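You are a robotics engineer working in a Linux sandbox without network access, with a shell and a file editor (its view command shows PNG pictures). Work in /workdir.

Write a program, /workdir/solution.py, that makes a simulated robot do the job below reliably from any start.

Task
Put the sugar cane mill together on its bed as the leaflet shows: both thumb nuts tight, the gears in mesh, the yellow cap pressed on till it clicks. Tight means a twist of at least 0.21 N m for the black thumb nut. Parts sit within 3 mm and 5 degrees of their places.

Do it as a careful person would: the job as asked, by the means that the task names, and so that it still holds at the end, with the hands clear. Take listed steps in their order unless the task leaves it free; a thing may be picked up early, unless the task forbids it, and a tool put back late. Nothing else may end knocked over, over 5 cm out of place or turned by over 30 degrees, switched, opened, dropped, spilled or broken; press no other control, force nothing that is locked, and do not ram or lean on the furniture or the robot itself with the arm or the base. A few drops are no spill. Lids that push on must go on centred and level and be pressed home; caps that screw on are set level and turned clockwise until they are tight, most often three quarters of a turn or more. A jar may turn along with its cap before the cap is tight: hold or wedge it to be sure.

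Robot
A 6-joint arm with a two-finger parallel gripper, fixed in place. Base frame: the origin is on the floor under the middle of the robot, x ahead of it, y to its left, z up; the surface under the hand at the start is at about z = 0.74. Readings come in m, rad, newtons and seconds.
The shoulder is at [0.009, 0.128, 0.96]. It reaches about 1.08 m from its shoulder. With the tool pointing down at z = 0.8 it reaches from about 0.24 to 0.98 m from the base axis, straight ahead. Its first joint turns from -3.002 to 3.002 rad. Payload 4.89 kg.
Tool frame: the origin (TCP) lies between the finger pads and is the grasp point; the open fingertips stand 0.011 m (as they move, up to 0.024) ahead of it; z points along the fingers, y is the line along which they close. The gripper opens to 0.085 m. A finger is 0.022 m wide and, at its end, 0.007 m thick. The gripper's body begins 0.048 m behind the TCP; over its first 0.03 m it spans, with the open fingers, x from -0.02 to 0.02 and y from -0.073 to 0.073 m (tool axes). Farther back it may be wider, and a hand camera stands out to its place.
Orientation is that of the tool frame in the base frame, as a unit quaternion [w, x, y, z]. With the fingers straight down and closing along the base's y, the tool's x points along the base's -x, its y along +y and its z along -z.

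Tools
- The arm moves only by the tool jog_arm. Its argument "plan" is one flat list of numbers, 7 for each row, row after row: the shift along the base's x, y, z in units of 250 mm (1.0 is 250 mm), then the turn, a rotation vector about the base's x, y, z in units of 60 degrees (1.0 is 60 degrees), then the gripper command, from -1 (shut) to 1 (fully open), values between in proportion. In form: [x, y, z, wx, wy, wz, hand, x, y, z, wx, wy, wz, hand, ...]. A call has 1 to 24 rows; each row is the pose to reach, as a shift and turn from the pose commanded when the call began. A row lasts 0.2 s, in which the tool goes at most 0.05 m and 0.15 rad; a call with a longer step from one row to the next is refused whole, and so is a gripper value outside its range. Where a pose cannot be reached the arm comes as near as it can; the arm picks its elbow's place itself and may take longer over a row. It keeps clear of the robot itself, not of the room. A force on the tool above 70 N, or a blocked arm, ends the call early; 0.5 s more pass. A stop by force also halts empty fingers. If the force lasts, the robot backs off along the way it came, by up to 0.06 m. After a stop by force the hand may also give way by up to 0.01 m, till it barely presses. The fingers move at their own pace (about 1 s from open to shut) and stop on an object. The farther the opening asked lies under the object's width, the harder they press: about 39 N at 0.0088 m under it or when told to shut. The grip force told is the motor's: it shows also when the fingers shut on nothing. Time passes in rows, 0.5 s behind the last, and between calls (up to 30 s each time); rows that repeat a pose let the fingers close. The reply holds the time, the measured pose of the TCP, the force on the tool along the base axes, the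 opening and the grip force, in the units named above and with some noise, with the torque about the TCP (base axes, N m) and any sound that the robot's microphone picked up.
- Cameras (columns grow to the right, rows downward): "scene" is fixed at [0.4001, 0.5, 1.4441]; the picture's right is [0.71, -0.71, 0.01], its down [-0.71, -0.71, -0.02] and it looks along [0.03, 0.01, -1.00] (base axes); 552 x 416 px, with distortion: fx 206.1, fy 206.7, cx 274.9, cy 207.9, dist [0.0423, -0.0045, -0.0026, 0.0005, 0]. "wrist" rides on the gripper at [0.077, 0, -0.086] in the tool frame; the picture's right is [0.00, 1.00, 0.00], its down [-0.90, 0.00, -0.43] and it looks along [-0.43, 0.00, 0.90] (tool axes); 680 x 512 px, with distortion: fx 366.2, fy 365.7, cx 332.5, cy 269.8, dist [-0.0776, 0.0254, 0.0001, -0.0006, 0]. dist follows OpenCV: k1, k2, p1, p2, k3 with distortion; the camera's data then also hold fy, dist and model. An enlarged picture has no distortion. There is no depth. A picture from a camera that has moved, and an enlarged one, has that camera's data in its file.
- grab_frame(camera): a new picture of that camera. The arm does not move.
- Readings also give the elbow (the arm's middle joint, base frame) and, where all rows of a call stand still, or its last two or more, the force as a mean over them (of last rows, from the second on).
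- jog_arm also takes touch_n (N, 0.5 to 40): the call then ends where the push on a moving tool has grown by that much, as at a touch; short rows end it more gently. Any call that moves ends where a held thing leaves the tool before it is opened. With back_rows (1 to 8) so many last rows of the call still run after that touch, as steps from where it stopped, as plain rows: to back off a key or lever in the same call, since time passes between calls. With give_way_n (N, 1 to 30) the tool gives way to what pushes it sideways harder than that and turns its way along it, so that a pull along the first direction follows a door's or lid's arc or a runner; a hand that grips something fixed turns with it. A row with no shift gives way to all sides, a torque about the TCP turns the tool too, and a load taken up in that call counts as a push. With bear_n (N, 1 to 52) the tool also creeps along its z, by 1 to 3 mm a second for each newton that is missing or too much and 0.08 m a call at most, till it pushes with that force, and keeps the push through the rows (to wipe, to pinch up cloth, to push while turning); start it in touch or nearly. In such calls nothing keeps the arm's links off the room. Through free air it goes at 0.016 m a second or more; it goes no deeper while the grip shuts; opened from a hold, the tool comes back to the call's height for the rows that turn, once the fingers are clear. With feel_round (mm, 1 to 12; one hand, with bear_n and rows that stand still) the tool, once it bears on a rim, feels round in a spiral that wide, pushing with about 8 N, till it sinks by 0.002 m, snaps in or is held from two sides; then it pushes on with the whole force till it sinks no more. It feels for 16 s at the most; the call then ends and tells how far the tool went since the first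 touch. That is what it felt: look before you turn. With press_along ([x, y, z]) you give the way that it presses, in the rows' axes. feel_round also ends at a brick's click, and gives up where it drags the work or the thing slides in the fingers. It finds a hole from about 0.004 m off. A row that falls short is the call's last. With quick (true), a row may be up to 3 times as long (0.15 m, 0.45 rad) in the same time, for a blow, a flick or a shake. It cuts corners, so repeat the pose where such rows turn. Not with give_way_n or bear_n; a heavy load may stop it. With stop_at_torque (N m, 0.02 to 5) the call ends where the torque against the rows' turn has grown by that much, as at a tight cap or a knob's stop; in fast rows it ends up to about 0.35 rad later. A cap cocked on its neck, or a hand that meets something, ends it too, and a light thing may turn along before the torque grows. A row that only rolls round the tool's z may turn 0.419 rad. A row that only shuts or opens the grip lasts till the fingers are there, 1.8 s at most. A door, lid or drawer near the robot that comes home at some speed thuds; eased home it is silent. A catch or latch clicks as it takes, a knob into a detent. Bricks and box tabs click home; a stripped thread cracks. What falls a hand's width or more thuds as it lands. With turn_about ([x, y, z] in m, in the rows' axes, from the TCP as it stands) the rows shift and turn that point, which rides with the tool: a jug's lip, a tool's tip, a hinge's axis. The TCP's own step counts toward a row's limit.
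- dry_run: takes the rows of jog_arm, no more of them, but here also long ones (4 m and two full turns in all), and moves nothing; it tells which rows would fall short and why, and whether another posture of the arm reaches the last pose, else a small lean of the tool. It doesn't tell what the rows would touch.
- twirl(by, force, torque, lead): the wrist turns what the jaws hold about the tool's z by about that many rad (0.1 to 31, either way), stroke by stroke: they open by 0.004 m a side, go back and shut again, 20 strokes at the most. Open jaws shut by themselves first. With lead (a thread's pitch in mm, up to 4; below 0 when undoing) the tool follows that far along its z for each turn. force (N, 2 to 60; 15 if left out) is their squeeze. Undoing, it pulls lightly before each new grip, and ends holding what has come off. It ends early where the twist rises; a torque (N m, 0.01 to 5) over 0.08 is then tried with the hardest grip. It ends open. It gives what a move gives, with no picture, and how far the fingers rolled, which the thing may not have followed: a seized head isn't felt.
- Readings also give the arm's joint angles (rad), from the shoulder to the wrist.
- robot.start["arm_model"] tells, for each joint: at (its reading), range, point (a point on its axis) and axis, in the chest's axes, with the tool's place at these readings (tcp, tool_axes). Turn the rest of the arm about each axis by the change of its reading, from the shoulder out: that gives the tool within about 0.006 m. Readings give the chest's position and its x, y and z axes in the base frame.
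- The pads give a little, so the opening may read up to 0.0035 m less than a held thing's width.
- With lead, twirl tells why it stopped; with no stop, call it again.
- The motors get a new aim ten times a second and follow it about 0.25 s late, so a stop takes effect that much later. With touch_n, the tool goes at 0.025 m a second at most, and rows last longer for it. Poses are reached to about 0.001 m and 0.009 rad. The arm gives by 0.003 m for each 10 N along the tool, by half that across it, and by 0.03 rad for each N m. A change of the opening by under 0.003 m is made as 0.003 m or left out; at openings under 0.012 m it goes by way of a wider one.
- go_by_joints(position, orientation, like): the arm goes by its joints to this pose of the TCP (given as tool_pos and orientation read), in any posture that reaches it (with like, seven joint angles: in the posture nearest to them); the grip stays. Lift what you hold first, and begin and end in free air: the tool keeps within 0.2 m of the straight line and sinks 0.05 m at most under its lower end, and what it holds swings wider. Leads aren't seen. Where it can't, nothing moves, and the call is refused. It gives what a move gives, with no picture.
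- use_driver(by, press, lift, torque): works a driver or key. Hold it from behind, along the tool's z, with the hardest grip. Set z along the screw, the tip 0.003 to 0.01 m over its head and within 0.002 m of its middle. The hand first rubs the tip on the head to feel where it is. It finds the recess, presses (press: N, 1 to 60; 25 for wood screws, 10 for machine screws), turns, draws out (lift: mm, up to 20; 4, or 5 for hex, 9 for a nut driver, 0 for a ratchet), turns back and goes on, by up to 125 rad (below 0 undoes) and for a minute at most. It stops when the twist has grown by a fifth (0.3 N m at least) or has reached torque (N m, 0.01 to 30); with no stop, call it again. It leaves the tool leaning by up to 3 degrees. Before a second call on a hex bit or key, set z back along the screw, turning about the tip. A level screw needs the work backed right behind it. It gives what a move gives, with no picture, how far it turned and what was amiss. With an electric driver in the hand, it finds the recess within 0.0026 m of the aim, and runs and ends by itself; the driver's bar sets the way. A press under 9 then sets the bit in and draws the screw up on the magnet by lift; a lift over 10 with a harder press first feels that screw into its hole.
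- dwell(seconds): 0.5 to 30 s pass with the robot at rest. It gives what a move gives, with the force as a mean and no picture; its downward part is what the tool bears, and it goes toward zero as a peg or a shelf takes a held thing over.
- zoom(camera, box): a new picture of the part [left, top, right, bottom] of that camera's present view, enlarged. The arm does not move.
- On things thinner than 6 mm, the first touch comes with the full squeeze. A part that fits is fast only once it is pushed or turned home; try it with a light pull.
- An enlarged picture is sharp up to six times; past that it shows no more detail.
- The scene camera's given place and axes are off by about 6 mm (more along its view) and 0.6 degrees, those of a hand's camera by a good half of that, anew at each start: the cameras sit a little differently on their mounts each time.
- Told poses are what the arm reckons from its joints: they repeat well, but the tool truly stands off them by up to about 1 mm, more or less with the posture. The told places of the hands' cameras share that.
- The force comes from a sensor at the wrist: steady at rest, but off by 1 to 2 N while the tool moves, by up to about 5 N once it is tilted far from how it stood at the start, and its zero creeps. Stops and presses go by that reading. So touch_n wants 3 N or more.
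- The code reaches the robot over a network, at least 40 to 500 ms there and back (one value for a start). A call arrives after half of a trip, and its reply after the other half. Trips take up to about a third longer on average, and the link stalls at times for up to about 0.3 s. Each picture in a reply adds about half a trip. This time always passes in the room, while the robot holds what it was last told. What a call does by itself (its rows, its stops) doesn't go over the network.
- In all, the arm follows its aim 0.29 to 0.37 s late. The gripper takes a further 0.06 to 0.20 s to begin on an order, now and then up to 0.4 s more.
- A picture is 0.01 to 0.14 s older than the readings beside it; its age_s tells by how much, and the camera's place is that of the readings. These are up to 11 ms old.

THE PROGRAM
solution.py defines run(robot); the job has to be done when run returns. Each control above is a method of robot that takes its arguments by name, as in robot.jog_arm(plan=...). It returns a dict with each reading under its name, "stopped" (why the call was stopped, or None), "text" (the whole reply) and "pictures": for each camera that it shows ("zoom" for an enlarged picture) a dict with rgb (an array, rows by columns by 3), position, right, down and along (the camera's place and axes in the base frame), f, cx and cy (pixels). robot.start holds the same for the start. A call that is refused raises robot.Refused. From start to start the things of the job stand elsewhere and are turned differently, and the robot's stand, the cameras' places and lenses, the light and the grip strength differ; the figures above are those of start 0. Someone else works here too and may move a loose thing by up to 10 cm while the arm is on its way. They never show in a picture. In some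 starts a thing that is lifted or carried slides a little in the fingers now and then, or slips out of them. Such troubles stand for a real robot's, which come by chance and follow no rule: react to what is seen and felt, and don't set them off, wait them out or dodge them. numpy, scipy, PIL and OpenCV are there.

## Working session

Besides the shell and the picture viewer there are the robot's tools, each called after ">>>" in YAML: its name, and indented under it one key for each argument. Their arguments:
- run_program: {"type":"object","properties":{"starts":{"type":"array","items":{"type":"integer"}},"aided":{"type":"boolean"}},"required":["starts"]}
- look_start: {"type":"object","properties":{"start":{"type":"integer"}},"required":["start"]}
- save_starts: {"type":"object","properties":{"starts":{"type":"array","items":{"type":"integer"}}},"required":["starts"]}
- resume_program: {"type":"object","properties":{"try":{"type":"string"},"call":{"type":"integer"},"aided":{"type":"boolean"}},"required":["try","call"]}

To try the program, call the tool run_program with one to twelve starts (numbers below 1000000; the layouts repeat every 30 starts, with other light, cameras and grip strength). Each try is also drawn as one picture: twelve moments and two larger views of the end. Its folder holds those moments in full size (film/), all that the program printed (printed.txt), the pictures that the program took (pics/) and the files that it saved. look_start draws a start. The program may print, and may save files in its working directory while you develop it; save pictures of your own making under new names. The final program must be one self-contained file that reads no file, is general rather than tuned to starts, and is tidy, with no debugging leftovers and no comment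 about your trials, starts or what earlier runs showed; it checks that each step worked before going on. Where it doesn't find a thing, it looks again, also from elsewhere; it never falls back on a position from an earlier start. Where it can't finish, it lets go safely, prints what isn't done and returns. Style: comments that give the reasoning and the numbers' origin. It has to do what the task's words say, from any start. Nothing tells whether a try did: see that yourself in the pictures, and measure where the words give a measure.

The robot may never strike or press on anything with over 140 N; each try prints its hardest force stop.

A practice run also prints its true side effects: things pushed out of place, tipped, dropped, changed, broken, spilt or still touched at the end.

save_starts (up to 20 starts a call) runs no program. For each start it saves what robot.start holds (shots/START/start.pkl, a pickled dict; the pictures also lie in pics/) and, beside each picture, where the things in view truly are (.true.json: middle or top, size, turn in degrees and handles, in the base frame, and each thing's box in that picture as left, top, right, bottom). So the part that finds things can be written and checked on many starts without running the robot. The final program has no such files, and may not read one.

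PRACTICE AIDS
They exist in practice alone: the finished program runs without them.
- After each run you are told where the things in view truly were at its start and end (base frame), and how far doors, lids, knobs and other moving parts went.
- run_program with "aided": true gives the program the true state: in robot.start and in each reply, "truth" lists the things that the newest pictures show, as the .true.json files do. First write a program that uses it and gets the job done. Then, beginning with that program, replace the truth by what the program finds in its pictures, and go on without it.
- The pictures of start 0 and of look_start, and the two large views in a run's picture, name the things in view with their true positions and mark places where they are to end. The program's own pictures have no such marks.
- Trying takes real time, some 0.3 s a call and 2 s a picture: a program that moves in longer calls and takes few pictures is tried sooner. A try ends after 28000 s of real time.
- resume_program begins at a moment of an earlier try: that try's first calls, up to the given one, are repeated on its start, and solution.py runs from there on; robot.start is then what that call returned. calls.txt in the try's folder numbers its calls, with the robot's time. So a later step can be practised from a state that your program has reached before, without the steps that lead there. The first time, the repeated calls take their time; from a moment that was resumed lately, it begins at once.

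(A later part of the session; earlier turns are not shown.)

```bash
cd /workdir && wc -l src/* && ls dev runs && cat src/10_geometry.py src/20_models.py
```

```text
   283 src/10_geometry.py
   204 src/20_models.py
   190 src/30_vision.py
   148 src/40_arm.py
   168 src/50_find.py
   134 src/60_scene.py
   345 src/70_plan.py
   167 src/80_look.py
   360 src/90_job.py
  1999 total
dev:
base0.py
bed0.py
beds.pkl
build.sh
cal13.pkl
cal7.pkl
cal7b.pkl
cal7c.pkl
ed.py
head.py
layout.py
lib.py
meas.py
meas2.py
meas3.py
mont.py
replay.py
scene_0.pkl
scene_1.pkl
scene_10.pkl
scene_11.pkl
scene_12.pkl
scene_13.pkl
scene_14.pkl
scene_15.pkl
scene_16.pkl
scene_17.pkl
scene_19.pkl
scene_3.pkl
scene_4.pkl
scene_5.pkl
scene_6.pkl
scene_7.pkl
scene_8.pkl
scene_9.pkl
showlog.py
src_bak1
src_bak2
state_0.pkl
state_1.pkl
state_10.pkl
state_11.pkl
state_12.pkl
state_13.pkl
state_14.pkl
state_15.pkl
state_16.pkl
state_17.pkl
state_2.pkl
state_3.pkl
state_4.pkl
state_5.pkl
state_6.pkl
state_7.pkl
state_8.pkl
state_9.pkl
t_absent.py
t_bed.py
t_cal.py
t_cal2.py
t_cal3.py
t_calls.py
t_col.py
t_crank.py
t_crank2.py
t_crop.py
t_find.py
t_kind.py
t_place.py
t_plan.py
t_sight.py
t_sight2.py
t_slips.py
t_truth.py
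tail_exp.py
tail_survey.py
tail_survey2.py
tail_trace.py
truth.py
util.py
vis0.py

runs:
002_start0
003_start11
004_start0
005_start13
006_start13
007_start0
007_start12
007_start16
007_start19
007_start4
007_start7
008_start2
009_start2
010_start2
011_start4
012_start1
012_start10
012_start11
012_start13
012_start14
012_start15
012_start17
012_start3
012_start5
012_start6
012_start8
012_start9
013_start0
013_start10
013_start16
013_start4
014_start10
015_start0
015_start10
015_start17
015_start4
"""Put the sugar cane mill together as its leaflet shows.

The hand camera is calibrated on the bed and the fingers, and the table is surveyed. Then
each part in turn is looked at, taken with a grasp that clears its neighbours, measured in
the fingers, lowered onto its place by feel, let go and looked at again.

Lengths are in metres and angles in radians, except in the tables of shapes (millimetres).
A pose is a 4 x 4 matrix. The parts' sizes were measured in close-up pictures.
"""
import itertools
from functools import cached_property, lru_cache
from operator import itemgetter

import cv2
import numpy as np
from scipy.optimize import least_squares
from scipy.spatial import cKDTree
from scipy.spatial.transform import Rotation

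MM = 0.001
DEG = np.pi / 180
UP = np.array([0.0, 0.0, 1.0])
first = itemgetter(0)


class Setback(Exception):
    """A step did not work; looking again and repeating it may."""


class GiveUp(Exception):
    """The job cannot be finished."""


# ---------------------------------------------------------------------------- poses

def frame(axes=np.eye(3), origin=(0, 0, 0)):
    pose = np.eye(4)
    pose[:3, :3], pose[:3, 3] = axes, origin
    return pose


def shift(x=0.0, y=0.0, z=0.0):
    return frame(origin=(x, y, z))


def turn(x=0.0, y=0.0, z=0.0):
    """The pose that is turned by this rotation vector."""
    return frame(Rotation.from_rotvec([x, y, z]).as_matrix())


def twist(six):
    return shift(*six[:3]) @ turn(*six[3:6])


def inverse(pose):
    return frame(pose[:3, :3].T, -pose[:3, :3].T @ pose[:3, 3])


def carry(pose, points):
    """Points given in a pose's own axes, in the axes that the pose is given in."""
    return np.asarray(points, float) @ pose[:3, :3].T + pose[:3, 3]


def turn_between(start, end):
    return Rotation.from_matrix(end[:3, :3] @ start[:3, :3].T).as_rotvec()


def swing(source, target):
    """The shortest rotation vector that turns one unit vector into another."""
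    axis = np.cross(source, target)
    size = np.linalg.norm(axis)
    return axis / max(size, 1e-12) * np.arctan2(size, np.dot(source, target))


def turned(pose, rotation):
    """A pose turned about its own origin by a rotation vector in the outer axes."""
    return frame(turn(*rotation)[:3, :3] @ pose[:3, :3], pose[:3, 3])


def raised(pose, height):
    return shift(z=height) @ pose


def heading(vector):
    return np.arctan2(vector[1], vector[0])


def wrap(angle, period=2 * np.pi):
    return (angle + period / 2) % period - period / 2


def lean(axis):
    """The angle between an axis and the vertical, up or down."""
    return np.arccos(min(1.0, abs(axis[2])))


def upright(pose):
    return pose[2, 2] > np.cos(8 * DEG)


def about(point, rotation):
    return shift(*point) @ turn(*rotation) @ shift(*-point)


def six_of(pose):
    """The shift and the rotation vector that `twist` makes into this pose."""
    return np.r_[pose[:3, 3], Rotation.from_matrix(pose[:3, :3]).as_rotvec()]


def apart(one, other):
    return np.linalg.norm(one[:3, 3] - other[:3, 3])


def between(start, end, share, roll=None):
    """A pose on the straight way between two: it tips the shortest way and rolls about its z."""
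    tip = swing(start[:3, 2], end[:3, 2])
    shortest = turn_between(turned(start, tip), end) @ end[:3, 2]
    roll = shortest if roll is None else roll + wrap(shortest - roll)
    return shift(*(end[:3, 3] - start[:3, 3]) * share) @ turned(start, tip * share) @ turn(z=roll * share)


def hand_down(yaw, pitch=0.0):
    """Fingers down, the camera looking towards `yaw`; a positive pitch makes it look steeper."""
    return turn(z=yaw) @ turn(y=np.pi + pitch)


# ---------------------------------------------------------------------------- shapes

def spaced(low, high, step):
    return np.linspace(low, high, int(np.ceil(abs(high - low) / step)) + 1)


def ring_edge(radius, z, x, y, step):
    """Edge samples, each a point and the edge's direction there."""
    count = int(np.clip(2 * np.pi * radius / step, 12, 72))
    angle = (np.arange(count) + 0.5) * 2 * np.pi / count
    cos, sin = np.cos(angle), np.sin(angle)
    return np.c_[x + radius * cos, y + radius * sin, z + 0 * cos, -sin, cos, 0 * cos]


def line_edge(start, end, step):
    along = np.subtract(end, start)
    length = np.linalg.norm(along)
    count = int(np.clip(length / step, 1, 30))
    share = (np.arange(count)[:, None] + 0.5) / count
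    return np.c_[start + share * along, np.tile(along / length, (count, 1))]


def outline(corners):
    return list(zip(corners, corners[1:] + corners[:1]))


def box_lines(x0, x1, y0, y1, z0, z1):
    low, high = ([(x0, y0, z), (x1, y0, z), (x1, y1, z), (x0, y1, z)] for z in (z0, z1))
    return outline(low) + outline(high) + list(zip(low, high))


def drum_table(drums):
    return np.array([(*drum, 0, 0)[:5] for drum in drums], float).reshape(-1, 5) * MM


class Shape:
    """A rigid thing made of upright drums and boxes, with the edges that a camera sees of it.

    drums: (radius, low, high, x, y); boxes: (x0, x1, y0, y1, z0, z1); rims: (radius, z, x, y)
    of holes; lines: pairs of points. Plain drums and boxes hide things but show no edges; tapers
    (lower radius, upper radius, low, high, x, y) show only their outline. `hull` stands in for the
    shape where room is reckoned.
    """

    def __init__(self, drums=(), boxes=(), rims=(), lines=(), plain_drums=(), plain_boxes=(), tapers=(), hull=None):
        self.walls = [(drum[0], *drum) for drum in drum_table(drums)] + [np.multiply(row, MM) for row in tapers]
        self.drums = drum_table([*drums, *plain_drums])
        self.boxes = np.array([*boxes, *plain_boxes], float).reshape(-1, 6) * MM
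        self.rings = [np.array((*rim, 0, 0)[:4]) * MM for rim in rims]
        self.rings += [(r, z, x, y) for r, low, high, x, y in drum_table(drums) for z in (low, high)]
        self.lines = np.array([*lines, *(line for box in boxes for line in box_lines(*box))], float) * MM
        self.hull = hull or self
        self._fixed_edges = {}

    def edges(self, eye, step):
        """Samples of the edges and drum outlines that can be seen from `eye`."""
        grade = round(np.log(step) * 3)
        if grade not in self._fixed_edges:
            self._fixed_edges[grade] = np.vstack([ring_edge(*ring, step) for ring in self.rings]
                                                 + [line_edge(*line, step) for line in self.lines])
        found = [self._fixed_edges[grade]]
        for lower, upper, low, high, x, y in self.walls:
            # The outline runs along the tangents from the eye to the wall, drawn out to the eye's height.
            away, radius = eye[:2] - (x, y), lower + (upper - lower) * (eye[2] - low) / (high - low)
            if np.linalg.norm(away) > abs(radius):
                half = np.arccos(radius / np.linalg.norm(away))
                for angle in (heading(away) - half, heading(away) + half):
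                    out = np.array([np.cos(angle), np.sin(angle), 0])
                    found.append(line_edge(lower * out + (x, y, low), upper * out + (x, y, high), step))
        found = np.vstack(found)
        return found[~self.hides(found[:, :3], eye)]

    def hides(self, points, eye, grown=-0.15 * MM):
        """Which points lie behind the thing; it is shrunk a little so as not to hide its own skin."""
        ray = eye - points
        ray = np.where(np.abs(ray) < 1e-9, 1e-9, ray)
        cuts = [(self.boxes[:, None, k::2] + side * grown - points) / ray for k, side in ((0, -1), (1, 1))]
        enter, leave = np.minimum(*cuts).max(2), np.maximum(*cuts).min(2)
        hidden = (np.maximum(enter, 0) < np.minimum(leave, 1)).any(0)
        flat = (ray[:, :2] ** 2).sum(1)
        for radius, low, high, x, y in self.drums:
            off = points[:, :2] - (x, y)
            middle = -(off * ray[:, :2]).sum(1) / flat
            half = middle ** 2 - ((off ** 2).sum(1) - (radius + grown) ** 2) / flat
            half = np.sqrt(np.maximum(half, 0))
            cuts = (low - grown - points[:, 2]) / ray[:, 2], (high + grown - points[:, 2]) / ray[:, 2]
            enter = np.maximum(middle - half, np.minimum(*cuts))
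            leave = np.minimum(middle + half, np.maximum(*cuts))
            hidden |= np.maximum(enter, 0) < np.minimum(leave, 1)
        return hidden

    def distance(self, points):
        """Signed distances from points to the hull."""
        outs = [np.maximum(box[0::2] - points, points - box[1::2]).T for box in self.hull.boxes]
        outs += [(np.hypot(points[:, 0] - x, points[:, 1] - y) - radius,
                  np.maximum(low - points[:, 2], points[:, 2] - high), np.full(len(points), -1.0))
                 for radius, low, high, x, y in self.hull.drums]
        outs = np.array(outs)
        return (np.sqrt((np.maximum(outs, 0) ** 2).sum(1)) + np.minimum(outs.max(1), 0)).min(0)

    @cached_property
    def corners(self):
        """The extreme points of the hull's solids."""
        boxes = [list(itertools.product(*box.reshape(3, 2))) for box in self.hull.boxes]
        drums = [ring_edge(r, z, x, y, r / 4)[:, :3] for r, *ends, x, y in self.hull.drums for z in ends]
        return np.vstack(boxes + drums)

    @cached_property
    def clouds(self):
        """Points on each solid of the hull, closer together than a finger is thick unless it is large."""
        clouds = []
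        for box in self.hull.boxes:
            sides = [spaced(a, b, max(3.5 * MM, (b - a) / 50)) for a, b in box.reshape(3, 2)]
            grid = np.stack(np.meshgrid(*sides), -1).reshape(-1, 3)
            clouds.append(grid[(np.isclose(grid, box[0::2]) | np.isclose(grid, box[1::2])).any(1)])
        for radius, low, high, x, y in self.hull.drums:
            rings = [(radius, z) for z in spaced(low, high, 3.5 * MM)]
            rings += [(r, z) for r in spaced(0, radius, 5 * MM)[:-1] for z in (low, high)]
            clouds.append(np.vstack([ring_edge(r, z, x, y, 3.5 * MM)[:, :3] for r, z in rings]))
        return clouds

    @cached_property
    def skin(self):
        return np.vstack(self.clouds)

    @cached_property
    def middle(self):
        return (self.corners.min(0) + self.corners.max(0)) / 2

    @cached_property
    def size(self):
        """The radius of a ball round the middle that holds it."""
        return np.linalg.norm(self.corners - self.middle, axis=1).max()


class Thing:
    """A shape at a pose; `kind` is set for the loose things that are found by their colour."""

    def __init__(self, shape, pose, kind=None):
        self.shape, self.pose, self.kind = shape, pose, kind

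    @property
    def skin(self):
        return carry(self.pose, self.shape.skin)

    @property
    def middle(self):
        return carry(self.pose, self.shape.middle)

    def distance(self, points):
        return self.shape.distance(carry(inverse(self.pose), points))

    def hides(self, points, eye, grown):
        back = inverse(self.pose)
        return self.shape.hides(carry(back, points), carry(back, eye), grown)


# ---------------------------------------------------------------------------- the mill

# The bed's axes: the origin is the middle bush hole in the bed's floor, x runs along the row
# of holes (to the right as the leaflet draws it) and y points away from the spout.
TABLE_NOMINAL = 0.74
FLOOR_HEIGHT = 34 * MM
TABLE_XS, TABLE_YS = (-0.65, 0.65), (-0.27, 0.43)      # the table that the bed is bolted to
ROLLER_XS = (0, -50, 50)
STUD_XS = (-105, 105)
DRAIN_Y = -52
BED_RIMS = [(9.55, 0, x, 0) for x in ROLLER_XS] + [(15.6, 0, 0, DRAIN_Y)]
BED_WALLS = [(-130, 130, -80, -76, 0, 5), (-130, 130, 41, 45, 0, 5),
             (-130, -126, -80, 45, 0, 5), (126, 130, -80, 45, 0, 5)]
BED_SOLIDS = BED_WALLS + [
    (-130, 130, -80, 45, -20, 0),
    (-128, -98, -70, 37, -34, -20), (98, 128, -70, 37, -34, -20),       # feet
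    (-154, -128, -13, 13, -34, -26), (128, 154, -13, 13, -34, -26),     # bolted tabs
    (-5, 5, -101, -80, -20, -7)]                                        # spout
STUDS = [(3.9, 0, 100, x, 0) for x in STUD_XS]
BED_HOLES = Shape(rims=BED_RIMS, plain_drums=STUDS, plain_boxes=BED_WALLS)
BED = Shape(rims=BED_RIMS, plain_drums=STUDS, plain_boxes=BED_SOLIDS,
            lines=outline([(-130, -80, 5), (130, -80, 5), (130, 45, 5), (-130, 45, 5)]))

# The leaflet's board: y runs up its face, which leans back from its foot on the table.
LEAFLET_SLOPE = 62 * DEG
LEAFLET = Shape(plain_boxes=[(-210, 210, 0, 330, -4, 0)],
                lines=outline([(-210, 0, 0), (210, 0, 0), (210, 330, 0), (-210, 330, 0)]))


def square(side, z):
    half = side / 2
    return outline([(half, half, z), (-half, half, z), (-half, -half, z), (half, -half, z)])


def teeth(z):
    """The flanks and tips of a gear's twelve teeth, four of which face the flats of its bore."""
    tooth = [(20, -2.7, z), (24.5, -2.5, z), (28, -1.1, z), (28, 1.1, z), (24.5, 2.5, z), (20, 2.7, z)]
    rows = [carry(turn(z=k * 30 * DEG), tooth) for k in range(12)]
    return [pair for row in rows for pair in zip(row, row[1:])]


def bevelled(radius, low, high, bevel=0.5):
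    """A drum with both rims broken, as two drums."""
    return [(radius, low + bevel, high - bevel), (radius - bevel, low, high)]


def roller(square_top, pin=(), lines=()):
    """A roller from the tip of its journal: body, round neck, square shaft and the king's pin."""
    return Shape(drums=[(5, 2, 16), *bevelled(22.7, 16, 76, 0.8), (6, 76, 87), *pin], plain_drums=[(3.5, 0, 2)],
                 boxes=[(-4.2, 4.2, -4.2, 4.2, 87, square_top)], lines=lines)


def ring_marks(radius, *heights):
    return [(radius * np.cos(a), radius * np.sin(a), z) for z in heights for a in np.arange(8) * np.pi / 4]


class Cue:
    """How to spot a part: `marks` are points within it that show the colour from any side, `bare` are
    points that do not, which tell it from a shadow, and `tilts` (degrees) are how it may rest."""

    def __init__(self, colour, marks, tilts=(0,), bare=()):
        self.colour, self.marks, self.bare = colour, np.multiply(marks, MM), np.reshape(bare, (-1, 3)) * MM
        self.tilts = [np.multiply(tilt if np.ndim(tilt) else (0, tilt, 0), DEG) for tilt in tilts]


class Kind:
    """A sort of loose thing. Its own z is its axis as it is fitted, measured from its underside.

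    cues: one for the part as it is laid out, and one for how else it may lie after a fall.
    colours: all that it may pass for. period: the turn about z that leaves it looking the same (0 if it
    is round). holds: (x, low, high, width) of upright stretches that the fingers can pinch.
    """

    def __init__(self, name, count, shape, colours, cues, holds=(), period=0):
        self.name, self.count, self.shape, self.colours = name, count, shape, colours.split()
        self.cues, self.holds, self.period = cues, holds, period * DEG
        self.core = cues[0].marks.mean(0)

    def resting(self, tilt, level=0.0):
        """Its pose on a level surface, turned by the rotation vector `tilt`, with its core above the origin."""
        pose = turn(*tilt) @ shift(*-self.core)
        return raised(pose, level - carry(pose, self.shape.skin)[:, 2].min())

    def at(self, pose):
        return Thing(self.shape, pose, self)


# A fit mends some 10 degrees, so after a fall the tilts are tried twice that far apart.
TUMBLED = np.arange(1, 10) * 20


def roller_cues(colour):
    """A roller stands on a narrow tip, so even as laid out it may have toppled, or lean on something."""
    marks = ring_marks(17, 20, 45, 70)
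    return Cue(colour, marks, (0, 90, 75, 60, 45, 30)), Cue(colour, marks, (15, 105, 120, 135, 150))


SIDE = Kind("side roller", 2, roller(104, lines=square(5.4, 108)), "wood", roller_cues("wood"), [(0, 16, 76, 46)], 90)
KING = Kind("king roller", 1, roller(121, [(3.7, 121, 132)]), "dark shade metal", roller_cues("dark"),
            [(0, 16, 76, 46)], 90)
RACK = Kind("rack", 1,
            Shape(boxes=[(-144, 144, -34, 34, 0, 20)],
                  rims=[(15.6, 20, 109, 0)] + [(5.6, 20, x, 0) for x in (39, -35, -109)]),
            "wood", [Cue("wood", [(x, y, 18) for x in (-138, -70, 0, 70, 138) for y in (-28, 28)])], period=360)
PLATE_MARKS = [(x, y, 8) for x in (-118, -75, -25, 25, 75, 118) for y in (-17, 17)]
PLATE = Kind("top plate", 1,
             Shape(boxes=[(-122, 122, -22, 22, 0, 10)],
                   rims=[(6.5, 10, x, 0) for x in ROLLER_XS] + [(4.7, 10, x, 0) for x in STUD_XS]),
             "green", [Cue("green", PLATE_MARKS), Cue("green", PLATE_MARKS, (9, 18, 27, (25, 0, 0), (50, 0, 0)))],
             [(x, 0, 10, 44) for x in (0, -15, 15, -45, 45, -75, 75, -110, 110)], 180)
# The thin disc halfway up a gear's teeth hides their far face.
GEAR = Kind("gear", 3,
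            Shape(drums=[(12, 10, 22)], plain_drums=[(20, 0, 10), (28, 4, 6)],
                  lines=teeth(0) + teeth(10) + square(9.2, 0) + square(9.2, 22),
                  hull=Shape(drums=[(28, 0, 10), (12, 10, 22)])),
            "red", [Cue("red", ring_marks(18, 8)), Cue("red", ring_marks(19, 2, 8) + ring_marks(10, 20), TUMBLED)],
            [(0, 10, 22, 24)], 90)
ARM = dict(drums=[(12.5, 0, 12)], boxes=[(10, 117, -8, 8, 3, 11)])
HANDLE = dict(tapers=[(7.2, 10.4, 11, 21.5, 108, 0), (10.4, 11.3, 21.5, 46, 108, 0), (11.3, 8.8, 46, 56, 108, 0)],
              plain_drums=[(7.2, 11, 22, 108, 0), (10.4, 21.5, 47, 108, 0), (8.8, 46, 56, 108, 0)],
              rims=[(7.2, 11.2, 108, 0), (8.8, 56, 108, 0)])
HANDLE_MARKS = np.add(ring_marks(6, 25, 45), (108, 0, 0))
CRANK = Kind("crank", 1,
             Shape(**ARM, **HANDLE, lines=square(9.2, 12),
                   hull=Shape(**ARM, plain_drums=[(11, 11, 53, 108, 0), (7.5, 53, 58, 108, 0)])),
             "wood dark shade metal",
             [Cue("wood", HANDLE_MARKS),
              Cue("wood", HANDLE_MARKS, [12, -12, 25, -25] + [(roll, 0, 0) for roll in (25, -25, 60, -60, 90, -90)])],
             [(x, 3, 11, 16) for x in (50, 35, 65, 76)] + [(108, 30, 52, 22)], 360)
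BUSH = Kind("bush", 3, Shape(drums=[(9, 0, 12), *bevelled(14, 12, 20)], rims=[(5.4, 20), (5.4, 0)]),
            "yellow", [Cue("yellow", ring_marks(11, 17)), Cue("yellow", ring_marks(12, 17) + ring_marks(7, 2), TUMBLED)],
            [(0, 12, 20, 28)])
CAP = Kind("cap", 1,
           Shape(drums=[(11, 0, 11)], rims=[(10.7, 13), (4, 0)],
                 plain_drums=[(10.7, 11, 13), (9.5, 13, 14.3), (6, 14.3, 15.7)]),
           "yellow", [Cue("yellow", ring_marks(7, 9) + [(0, 0, 9)]), Cue("yellow", ring_marks(9, 2, 12), TUMBLED)],
           [(0, 0, 13, 22)])
# Standing, the grey parts show by their dark hollows. Upset, they show only by their many edges.
NUT = Kind("thumb nut", 2, Shape(drums=bevelled(14.8, 3, 15), plain_drums=[(11, 0, 3)], rims=[(4.2, 15), (4.2, 0)]),
           "dark shade metal",
           [Cue("dark", ring_marks(11, 11), bare=ring_marks(26, 8)), Cue("metal", ring_marks(13, 5, 13), TUMBLED)],
           [(0, 3, 15, 30)])
STRAINER = Kind("strainer", 1, Shape(drums=[(15, 0, 12), *bevelled(19, 12, 21)], rims=[(13, 21)]), "shade metal",
                [Cue("shade", ring_marks(8, 18), bare=ring_marks(16, 21)),
                 Cue("metal", ring_marks(13, 2) + ring_marks(17, 19), (0, *TUMBLED))], [(0, 12, 21, 38)])
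PILLAR = Kind("pillar", 2, Shape(drums=bevelled(11, 0, 70), rims=[(4.4, 70), (4.4, 0)]), "shade metal",
              [Cue("shade", ring_marks(2, 70), bare=ring_marks(8, 70)),
               Cue("metal", ring_marks(9, 3, 35, 67), (90, 75, 60, 45, 30))], [(0, 0, 70, 22)])
# Large and plainly coloured things first, so that their holes and shadows are accounted for.
KINDS = [RACK, PLATE, GEAR, SIDE, KING, CRANK, BUSH, CAP, NUT, STRAINER, PILLAR]
# Squares, whose turn shows only in a close-up, and the steps in which it is open to doubt.
SQUARES = {SIDE: (Shape(boxes=[(-4.2, 4.2, -4.2, 4.2, 87, 104)]), 2 * DEG),
           KING: (Shape(boxes=[(-4.2, 4.2, -4.2, 4.2, 87, 121)]), 2 * DEG),
           GEAR: (Shape(lines=square(9.2, 22), hull=Shape(drums=[(12, 21, 22)])), 30 * DEG)}

# The leaflet's steps in their order: the part, its seat in the bed's axes, its turn there, and the
# height above the seat at which it first meets a hole or a shaft. With a tooth of the king's gear
# pointing along the row, the side gears mesh when they stand half a tooth (15 degrees) round.
STEPS = ([(STRAINER, (0, DRAIN_Y, -12), 0, 12)]
         + [(BUSH, (x, 0, -12), 0, 12) for x in ROLLER_XS]
         + [(KING, (0, 0, -8), 0, 16)] + [(SIDE, (x, 0, -8), 15, 16) for x in ROLLER_XS[1:]]
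         + [(PILLAR, (x, 0, 0), 0, 100) for x in STUD_XS]
         + [(PLATE, (0, 0, 70), 0, 55)]
         + [(NUT, (x, 0, 80), 0, 20) for x in STUD_XS]
         + [(GEAR, (0, 0, 80), 0, 45)] + [(GEAR, (x, 0, 80), 15, 21) for x in ROLLER_XS[1:]]
         + [(CRANK, (0, 0, 102), 0, 23), (CAP, (0, 0, 115), 0, 10)])


# ---------------------------------------------------------------------------- the hand

# Where the hand camera is meant to sit in the tool's axes: right, down, along and place.
CAMERA_TILT = 25.5 * DEG
MOUNT = shift(0.077, 0, -0.086) @ turn(y=-CAMERA_TILT) @ turn(z=np.pi / 2)
FULL_OPENING = 0.085
# Crisp edges of the wide open fingers: their bevels, their pads and their ends.
FINGER_EDGES = np.vstack([line_edge(np.multiply(a, (1, side, 1)) * MM, np.multiply(b, (1, side, 1)) * MM, 0.7 * MM)
                          for side in (1, -1) for a, b in [
                              ((11, 44.37, 4), (11, 44.37, -21)), ((11, 49.54, 4), (11, 49.54, -21)),
                              ((11, 44.6, 7.45), (11, 48.6, 7.45)), ((-11, 42.93, 3), (-11, 42.93, -19)),
                              ((-5, 42.6, 10.15), (5, 42.6, 10.15))]])


def fingertip(opening):
    """How far the tips stand ahead of the TCP: 10.3 mm when open, then on the arc of a 57 mm link."""
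    return (np.sqrt(57.2 ** 2 - (opening / MM / 2 - 5.3) ** 2) - 33.0) * MM


@lru_cache(64)
def hand_shape(opening, whole=True):
    """The gripper in the tool's axes; if `whole`, with its camera and the wrist."""
    pad, tip = opening / MM / 2, fingertip(opening) / MM
    finger = [(-11, 11, pad, pad + 7, tip - 38, tip),
              (-8, 8, pad + 7, pad + 13, tip - 38, tip - 6),
              (-19.5, 19.5, pad + 1, pad + 16, tip - 52, tip - 37),
              (-14, 14, pad + 16, pad + 34, tip - 60, tip - 42),
              (-14, 14, pad + 20, max(50, pad + 34), tip - 72, tip - 55),
              (-19.5, 19.5, max(pad - 12, 3), pad + 12, tip - 68, tip - 50)]
    other = [(x0, x1, -y1, -y0, z0, z1) for x0, x1, y0, y1, z0, z1 in finger]
    body = [(-19.5, 19.5, -30, 30, -100, -48), (-19.5, 19.5, -72, 72, -98, tip - 68)]
    fittings = [(-56, -30, -14, 14, -123, -83), (30, 70, -8, 8, -128, -102), (62, 99, -15, 15, -117, -81)]
    wrist = [(39, -190, -99), (60, -300, -190)]
    return Shape(plain_boxes=finger + other + body + fittings * whole, plain_drums=wrist * whole)
```

```bash
cd /workdir && cat src/30_vision.py src/40_arm.py
```

```text
# ---------------------------------------------------------------------------- pictures

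class View:
    """One undistorted picture and the pose of the camera that took it."""

    def __init__(self, picture, mount_error=np.eye(4), opening=None):
        axes = np.array([picture["right"], picture["down"], picture["along"]]).T
        self.told = frame(Rotation.from_matrix(axes).as_matrix(), picture["position"])
        self.pose = self.told @ mount_error
        self.tool = self.told @ inverse(MOUNT)
        self.focal = picture["f"]
        self.centre = np.array([picture["cx"], picture["cy"]])
        self.rgb = np.asarray(picture["rgb"])
        self.size = np.array(self.rgb.shape[1::-1])
        self.hand = [] if opening is None else [Thing(hand_shape(round(opening, 4), False), self.tool)]
        self._cache = {}

    def cached(self, key, make):
        if key not in self._cache:
            self._cache[key] = make()
        return self._cache[key]

    def project(self, seen):
        """Pixels of points given in the camera's axes."""
        return seen[..., :2] / np.maximum(seen[..., 2:], 1e-3) * self.focal + self.centre

    def pixels(self, points):
        return self.project(carry(inverse(self.pose), points))

    def inside(self, pixels):
        return ((pixels > 2) & (pixels < self.size - 3)).all(-1)

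    def on_plane(self, pixels, height):
        """Where the rays through these pixels meet the level plane at this height."""
        flat = (np.asarray(pixels, float) - self.centre) / self.focal
        rays = np.concatenate([flat, np.ones_like(flat[..., :1])], -1) @ self.pose[:3, :3].T
        return self.pose[:3, 3] + rays * (height - self.pose[2, 3]) / np.minimum(rays[..., 2:], -1e-3)

    def pixel_size(self, point):
        return np.linalg.norm(point - self.pose[:3, 3]) / self.focal

    def shows(self, point):
        """Whether a point is in the picture and not behind the fingers."""
        return bool(self.inside(self.pixels(point))) and not any(
            hand.hides(point[None], self.pose[:3, 3], 0)[0] for hand in self.hand)

    def outlines(self, thing):
        """The top height and the outline in pixels of each of a thing's solids."""
        def make():
            found = []
            for cloud in thing.shape.clouds:
                points = carry(thing.pose, cloud)
                seen = carry(inverse(self.pose), points)
                pixels = self.project(seen[seen[:, 2] > 0.02])
                if len(pixels) > 2:
                    found.append((points[:, 2].max(), cv2.convexHull(np.round(pixels).astype(np.int32))))
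            return found
        return self.cached((thing.shape, thing.pose.tobytes()), make)

    def heights(self, things, colour, within):
        """For each pixel, how high the tallest known solid in it stands: what is lower may be hidden.

        Things of this colour count as 2 m high, and so does all beyond the thing `within`, if one is given.
        """
        heights = np.full(self.rgb.shape[:2], 0 if within is None else 2, np.float32)
        solids = [(2.0 if thing.kind and colour in thing.kind.colours else top, corners)
                  for thing in [*self.hand, *things, within] if thing for top, corners in self.outlines(thing)]
        for top, corners in sorted(solids, key=first):
            cv2.fillConvexPoly(heights, corners, float(top))
        return cv2.dilate(heights, np.ones((5, 5)))

    def paint(self, colour, white):
        """Where the picture shows one of the parts' colours; `white` is the table's colour.

        The limits lie between the parts' measured spreads of log colour ratio and of lightness.
        """
        def make():
            rgb = cv2.blur(self.rgb.astype(np.float32), (3, 3)) / white + 0.02
            red, blue = np.log(rgb[..., 0] / rgb[..., 1]), np.log(rgb[..., 2] / rgb[..., 1])
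            light = rgb.mean(2)
            plain = light[(np.abs(red) < 0.06) & (np.abs(blue) < 0.1) & (light > 0.6)]
            light = light / (np.median(plain) if plain.size > 0.1 * light.size else 1.0)
            grey = (np.abs(red) < 0.22) & (blue > -0.3)
            # Shadows are soft, so it is sharp edges, and the gaps between them, that show bare metal.
            sharp = np.linalg.norm(self.slopes, axis=(0, 3)) > 0.06
            gap = int(0.012 / self.pixel_size(self.on_plane(self.size / 2, TABLE_NOMINAL))) | 1
            sharp = cv2.morphologyEx(np.uint8(sharp & grey), cv2.MORPH_CLOSE, np.ones((gap, gap))) > 0
            return {"green": red < -0.25, "red": red > 0.42, "metal": sharp | grey & (light < 0.4),
                    "wood": (red > 0.08) & (red < 0.35) & (blue > -0.65) & (blue < -0.16) & (light > 0.38),
                    "yellow": (red > -0.15) & (red < 0.4) & (blue < np.where(light > 0.9, -0.22, -0.55)),
                    "dark": grey & (light < 0.56), "shade": grey & (light < 0.68)}
        return self.cached("paint", make)[colour]

    @cached_property
    def tones(self):
        """Logarithmic colour, so that an edge counts the same in shade as in light."""
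        return cv2.GaussianBlur(np.log(self.rgb + np.float32(25)), (0, 0), 0.8)

    @cached_property
    def slopes(self):
        return np.array([cv2.Sobel(self.tones, -1, *order) / 8 for order in ((1, 0), (0, 1))])

    def edge_field(self, blur):
        """Twice the edge normal's angle as (cos, sin), shrunk where the edge is no more than grain."""
        def make():
            gx, gy = self.slopes
            xx, yy, xy = (cv2.GaussianBlur(p.sum(2), (0, 0), blur) for p in (gx * gx, gy * gy, gx * gy))
            return np.dstack([xx - yy, 2 * xy]) / (xx + yy + 3 * np.median(xx + yy))[..., None]
        return self.cached(blur, make)

    def edges(self, shape, pose, blockers=(), spacing=5):
        """A shape's edge samples that this picture can show, about `spacing` pixels apart."""
        eye = self.pose[:3, 3]
        edges = shape.edges(carry(inverse(pose), eye), spacing * self.pixel_size(carry(pose, shape.middle)))
        points = carry(pose, edges[:, :3])
        free = self.inside(self.pixels(points))
        for other in [*self.hand, *blockers]:
            free &= ~other.hides(points, eye, 0.3 * MM)
        return edges[free]

    def trace(self, edges, pose, offsets=np.zeros(3)):
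        """Pixels and picture normals of edge samples at a pose in the camera's axes."""
        points = carry(pose, edges[:, :3]) + offsets
        pixels = self.project(points)
        along = self.project(points + 1e-5 * edges[:, 3:] @ pose[:3, :3].T) - pixels
        return pixels, along[..., ::-1] * (1, -1) / (np.linalg.norm(along, axis=-1, keepdims=True) + 1e-12)

    def agreement(self, edges, pose, offsets=np.zeros((1, 3)), blur=1.0):
        """For each offset of a pose, how well the picture's edges follow a shape's: 0 is chance, 1 is all."""
        if len(edges) == 0:
            return np.zeros(len(offsets))
        pixels, normals = self.trace(edges, inverse(self.pose) @ pose, (offsets @ self.pose[:3, :3])[:, None])
        field = sample(self.edge_field(blur), pixels)
        nx, ny = normals[..., 0], normals[..., 1]
        return (field[..., 0] * (nx * nx - ny * ny) + field[..., 1] * 2 * nx * ny).mean(1)

    def crossings(self, pixels, normals, reach):
        """Places (pixels along each normal) and strengths of the edges that the normals cross."""
        steps = np.arange(-reach - 1, reach + 1.1, 0.5)
        line = pixels[:, None] + steps[:, None] * normals[:, None]
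        beside = (normals[:, ::-1] * (1, -1))[:, None]
        profile = sum(sample(self.tones, line + k * beside, cv2.BORDER_REPLICATE) for k in (-1.5, 0, 1.5)) / 3
        slope = np.linalg.norm(profile[:, 2:] - profile[:, :-2], axis=2)
        before, here, after = slope[:, :-2], slope[:, 1:-1], slope[:, 2:]
        peak = (here > before) & (here >= after)
        fine = 0.25 * (before - after) / np.where(peak, before - 2 * here + after, -1)
        return steps[2:-2] + fine * peak, here * peak


def sample(image, pixels, border=cv2.BORDER_CONSTANT):
    """An image's values at rows of pixels, in batches that OpenCV can take."""
    return np.concatenate([cv2.remap(image, pixels[k:k + 30000].astype(np.float32), None, cv2.INTER_LINEAR,
                                     borderMode=border) for k in range(0, len(pixels), 30000)])


def fit_edges(sightings, spread, widths):
    """Fit unknowns, all zero at first, so that model edges fall on picture edges.

    sightings: (view, edge samples, function from the unknowns to the pose in the camera's axes).
    spread: how far each unknown is likely to be from zero. widths: how far, in pixels, an edge
    is looked for in each round. Every nearby picture edge pulls by its strength and nearness,
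    so that a wrong neighbour loses out as the width shrinks.
    """
    sightings = [s for s in sightings if len(s[1])]
    unknowns, prior = np.zeros(len(spread)), np.diag(np.asarray(spread, float) ** -2)
    for width in widths if sightings else ():
        slopes, places, strengths = [], [], []
        for view, edges, pose_of in sightings:
            pixels, normals = view.trace(edges, pose_of(unknowns))
            moved = [view.project(carry(pose_of(unknowns + nudge), edges[:, :3]))
                     for nudge in 1e-5 * np.eye(len(spread))]
            slopes.append(((np.array(moved) - pixels) * normals).sum(2).T / 1e-5)
            place, strength = view.crossings(pixels, normals, int(2.5 * width) + 2)
            places.append(place)
            strengths.append(strength * view.inside(pixels)[:, None])
        slopes, places, strengths = np.vstack(slopes), np.vstack(places), np.vstack(strengths)
        step = np.zeros(len(spread))
        for _ in range(8):
            miss = (places - (slopes @ step)[:, None]) / width
            pull = np.minimum(strengths, 0.3) ** 2 * np.exp(-0.5 * miss ** 2)
            # Steps in tone under 3 % a pixel are mostly grain or shading.
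            pull /= pull.sum(1, keepdims=True) + 0.03 ** 2
            # Neighbouring samples err alike, so only about one in four is worth counting.
            scale = 0.25 / width ** 2
            step = np.linalg.solve(scale * (slopes.T * pull.sum(1)) @ slopes + prior,
                                   scale * slopes.T @ (pull * places).sum(1) - prior @ unknowns)
        unknowns = unknowns + step
    return unknowns


# ---------------------------------------------------------------------------- the arm

ROW_SHIFT, ROW_TURN, MOST_ROWS = 0.048, 0.14, 24     # just inside what jog_arm allows
NEAREST = 0.46                                       # a tool nearer to the first joint folds the arm far back
JOINTS = [0, 1, 3, 4, 5, 6]                          # the third of the seven readings is a dummy


class Arm:
    """Moves, grips and pictures, with the latest readings."""

    def __init__(self, robot):
        self.robot = robot
        self.model = {key: np.array(value) for key, value in robot.start["arm_model"].items()}
        self.chest = frame(np.array(robot.start["chest axes"]).T, robot.start["chest position"])
        self.foot = carry(self.chest, self.model["point"][0])
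        self.mount_error = np.eye(4)
        self.heard = ""
        # The told places of the TCP and of the camera differ by a steady fraction of a millimetre.
        # The camera's has more digits, so the readings are brought into line with it.
        self.bias = np.zeros(3)
        self.read(robot.start)
        self.grip = 2 * min(self.opening / FULL_OPENING, 1.0) - 1
        self.frame_size = np.array(robot.start["pictures"]["wrist"]["rgb"].shape[1::-1])
        self.lens = robot.start["pictures"]["wrist"]

    def read(self, reply):
        w, x, y, z = reply["orientation"]
        self.pose = frame(Rotation.from_quat([x, y, z, w]).as_matrix(), reply["tool_pos"] + self.bias)
        self.joints = np.array(reply["joint angles"])[JOINTS]
        self.opening = reply["gripper_width"]
        self.force = np.array(reply.get("mean force", reply["force"]))
        self.squeeze = reply["gripper_force"]
        self.heard += str(reply.get("heard") or "")
        return reply

    def forward(self, joints):
        """The tool's pose at these joint angles, and each joint's axis and a point on it."""
        pose, axes, points = self.chest, [], []
        for k, angle in zip(JOINTS, joints):
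            point, axis = self.model["point"][k], self.model["axis"][k]
            axes.append(pose[:3, :3] @ axis)
            points.append(carry(pose, point))
            pose = pose @ shift(*point) @ turn(*axis * (angle - self.model["at"][k])) @ shift(*-point)
        return pose @ frame(self.model["tool_axes"].T, self.model["tcp"]), np.array(axes), np.array(points)

    def solve(self, target):
        """Joint angles for a pose in the start's elbow-up posture, or None if it is awkward to reach."""
        joints = self.model["at"][JOINTS].astype(float)
        home = self.forward(joints)[0]
        joints[0] += wrap(heading(target[:3, 3] - self.foot) - heading(home[:3, 3] - self.foot))
        joints[5] += wrap(joints[0] - self.model["at"][0] - heading(target[:3, 1]) + heading(home[:3, 1]))
        for _ in range(25):
            pose, axes, points = self.forward(joints)
            error = np.r_[target[:3, 3] - pose[:3, 3], turn_between(pose, target)]
            if np.abs(error).max() < 1e-4:
                break
            slopes = np.c_[np.cross(axes, pose[:3, 3] - points), axes].T
            step = np.linalg.solve(slopes.T @ slopes + 1e-5 * np.eye(6), slopes.T @ error)
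            joints += step / max(1.0, np.abs(step).max() / 0.5)
        else:
            return None
        joints[5] = wrap(joints[5])
        # Keep off the stretched elbow, the wrist's singular line and the roll's stops, and do not
        # fold the upper arm back to where the robot's own camera mast stands.
        easy = joints[1] > -0.25 and 0.3 < joints[2] < 2.6 and 0.4 < joints[4] < 2.74 and abs(joints[5]) < 2.85
        return joints if easy else None

    def jog(self, steps, **options):
        """Run rows, each a shift and a rotation vector from where the tool is aimed now."""
        rows = np.c_[np.array(steps) / np.repeat([0.25, 60 * DEG], 3), np.full(len(steps), self.grip)]
        return self.read(self.robot.jog_arm(plan=rows.ravel().tolist(), **options))

    def outwards(self, pose):
        """The level vector from the arm's first joint to a pose."""
        return (pose[:3, 3] - self.foot) * (1, 1, 0)

    def way_to(self, start, end, joints, speed=0.2):
        """Poses 0.2 s apart on the way to `end`: straight, but not across the arm's own foot."""
        final = self.solve(end)
        # Roll the way round that the wrist's stops allow.
        roll = None if final is None else (final[5] - joints[5]) - (final[0] - joints[0])
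        least = min(NEAREST, *(np.linalg.norm(self.outwards(pose)) for pose in (start, end)))

        def at(share):
            pose = between(start, end, share, roll)
            out = self.outwards(pose)
            return shift(*out * max(0.0, least / np.linalg.norm(out) - 1)) @ pose

        rough = [at(share) for share in np.linspace(0, 1, 11)]
        rows = max(max(apart(a, b) / min(0.2 * speed, ROW_SHIFT), np.linalg.norm(turn_between(a, b)) / ROW_TURN)
                   for a, b in zip(rough, rough[1:]))
        # Eased rows peak at 1.5 times their mean length.
        share = np.linspace(0, 1, int(1.5 * 10 * rows) + 2)
        return [at(s) for s in share ** 2 * (3 - 2 * share)]

    def follow(self, poses, **options):
        """Run through poses, the first of which is where the tool is; the reason for an early end, if any."""
        for k in range(0, len(poses) - 1, MOST_ROWS):
            base = poses[k]
            reply = self.jog([np.r_[pose[:3, 3] - base[:3, 3], turn_between(base, pose)]
                              for pose in poses[k + 1:k + 1 + MOST_ROWS]], **options)
            if reply["stopped"] or "out of reach" in reply["text"]:
                return reply["stopped"] or "out of reach"
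        return None

    def move(self, *targets, speed=0.2):
        """Go straight from pose to pose through free air."""
        poses, joints = [self.pose], self.joints
        for target in targets:
            poses += self.way_to(poses[-1], target, joints, speed)[1:]
            joints = joints if (solved := self.solve(target)) is None else solved
        ended = self.follow(poses + poses[-1:])
        if ended:
            raise Setback(f"a move ended early: {ended}")

    def feel(self, way, step=1 * MM, force=3.0):
        """Go by the vector `way` in short rows until something is touched; whether it was."""
        count = int(np.ceil(np.linalg.norm(way) / step))
        ended = self.follow([shift(*way * k / count) @ self.pose for k in range(count + 1)], touch_n=force)
        if ended and "force on the tool changed" not in ended:
            raise Setback(f"a move ended early: {ended}")
        return bool(ended)

    def weigh(self):
        """The steady force on the tool."""
        self.read(self.robot.dwell(seconds=0.5))
        return self.force

    def set_opening(self, opening):
        self.grip = float(np.clip(2 * opening / FULL_OPENING - 1, -1, 1))
        self.jog(np.zeros((2, 6)))

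    def picture(self, point=None, span=None):
        """An enlarged hand camera picture `span` wide round a point, or the whole view."""
        box = np.r_[0, 0, self.frame_size]
        if point is not None:
            seen = carry(inverse(self.pose @ MOUNT @ self.mount_error), point)
            middle = seen[:2] / seen[2] * self.lens["f"] + (self.lens["cx"], self.lens["cy"])
            half = self.frame_size / 2 * np.clip(span / seen[2] * self.lens["f"] / self.frame_size[0], 1 / 6, 1)
            middle = np.clip(middle, half, self.frame_size - half)
            box = np.r_[middle - half, middle + half]
        reply = self.robot.zoom(camera="wrist", box=[int(round(edge)) for edge in box])
        view = View(reply["pictures"]["zoom"], self.mount_error, self.opening)
        self.bias = self.bias + 0.3 * (view.tool[:3, 3] - self.pose[:3, 3])
        self.pose = view.tool
        return view
```

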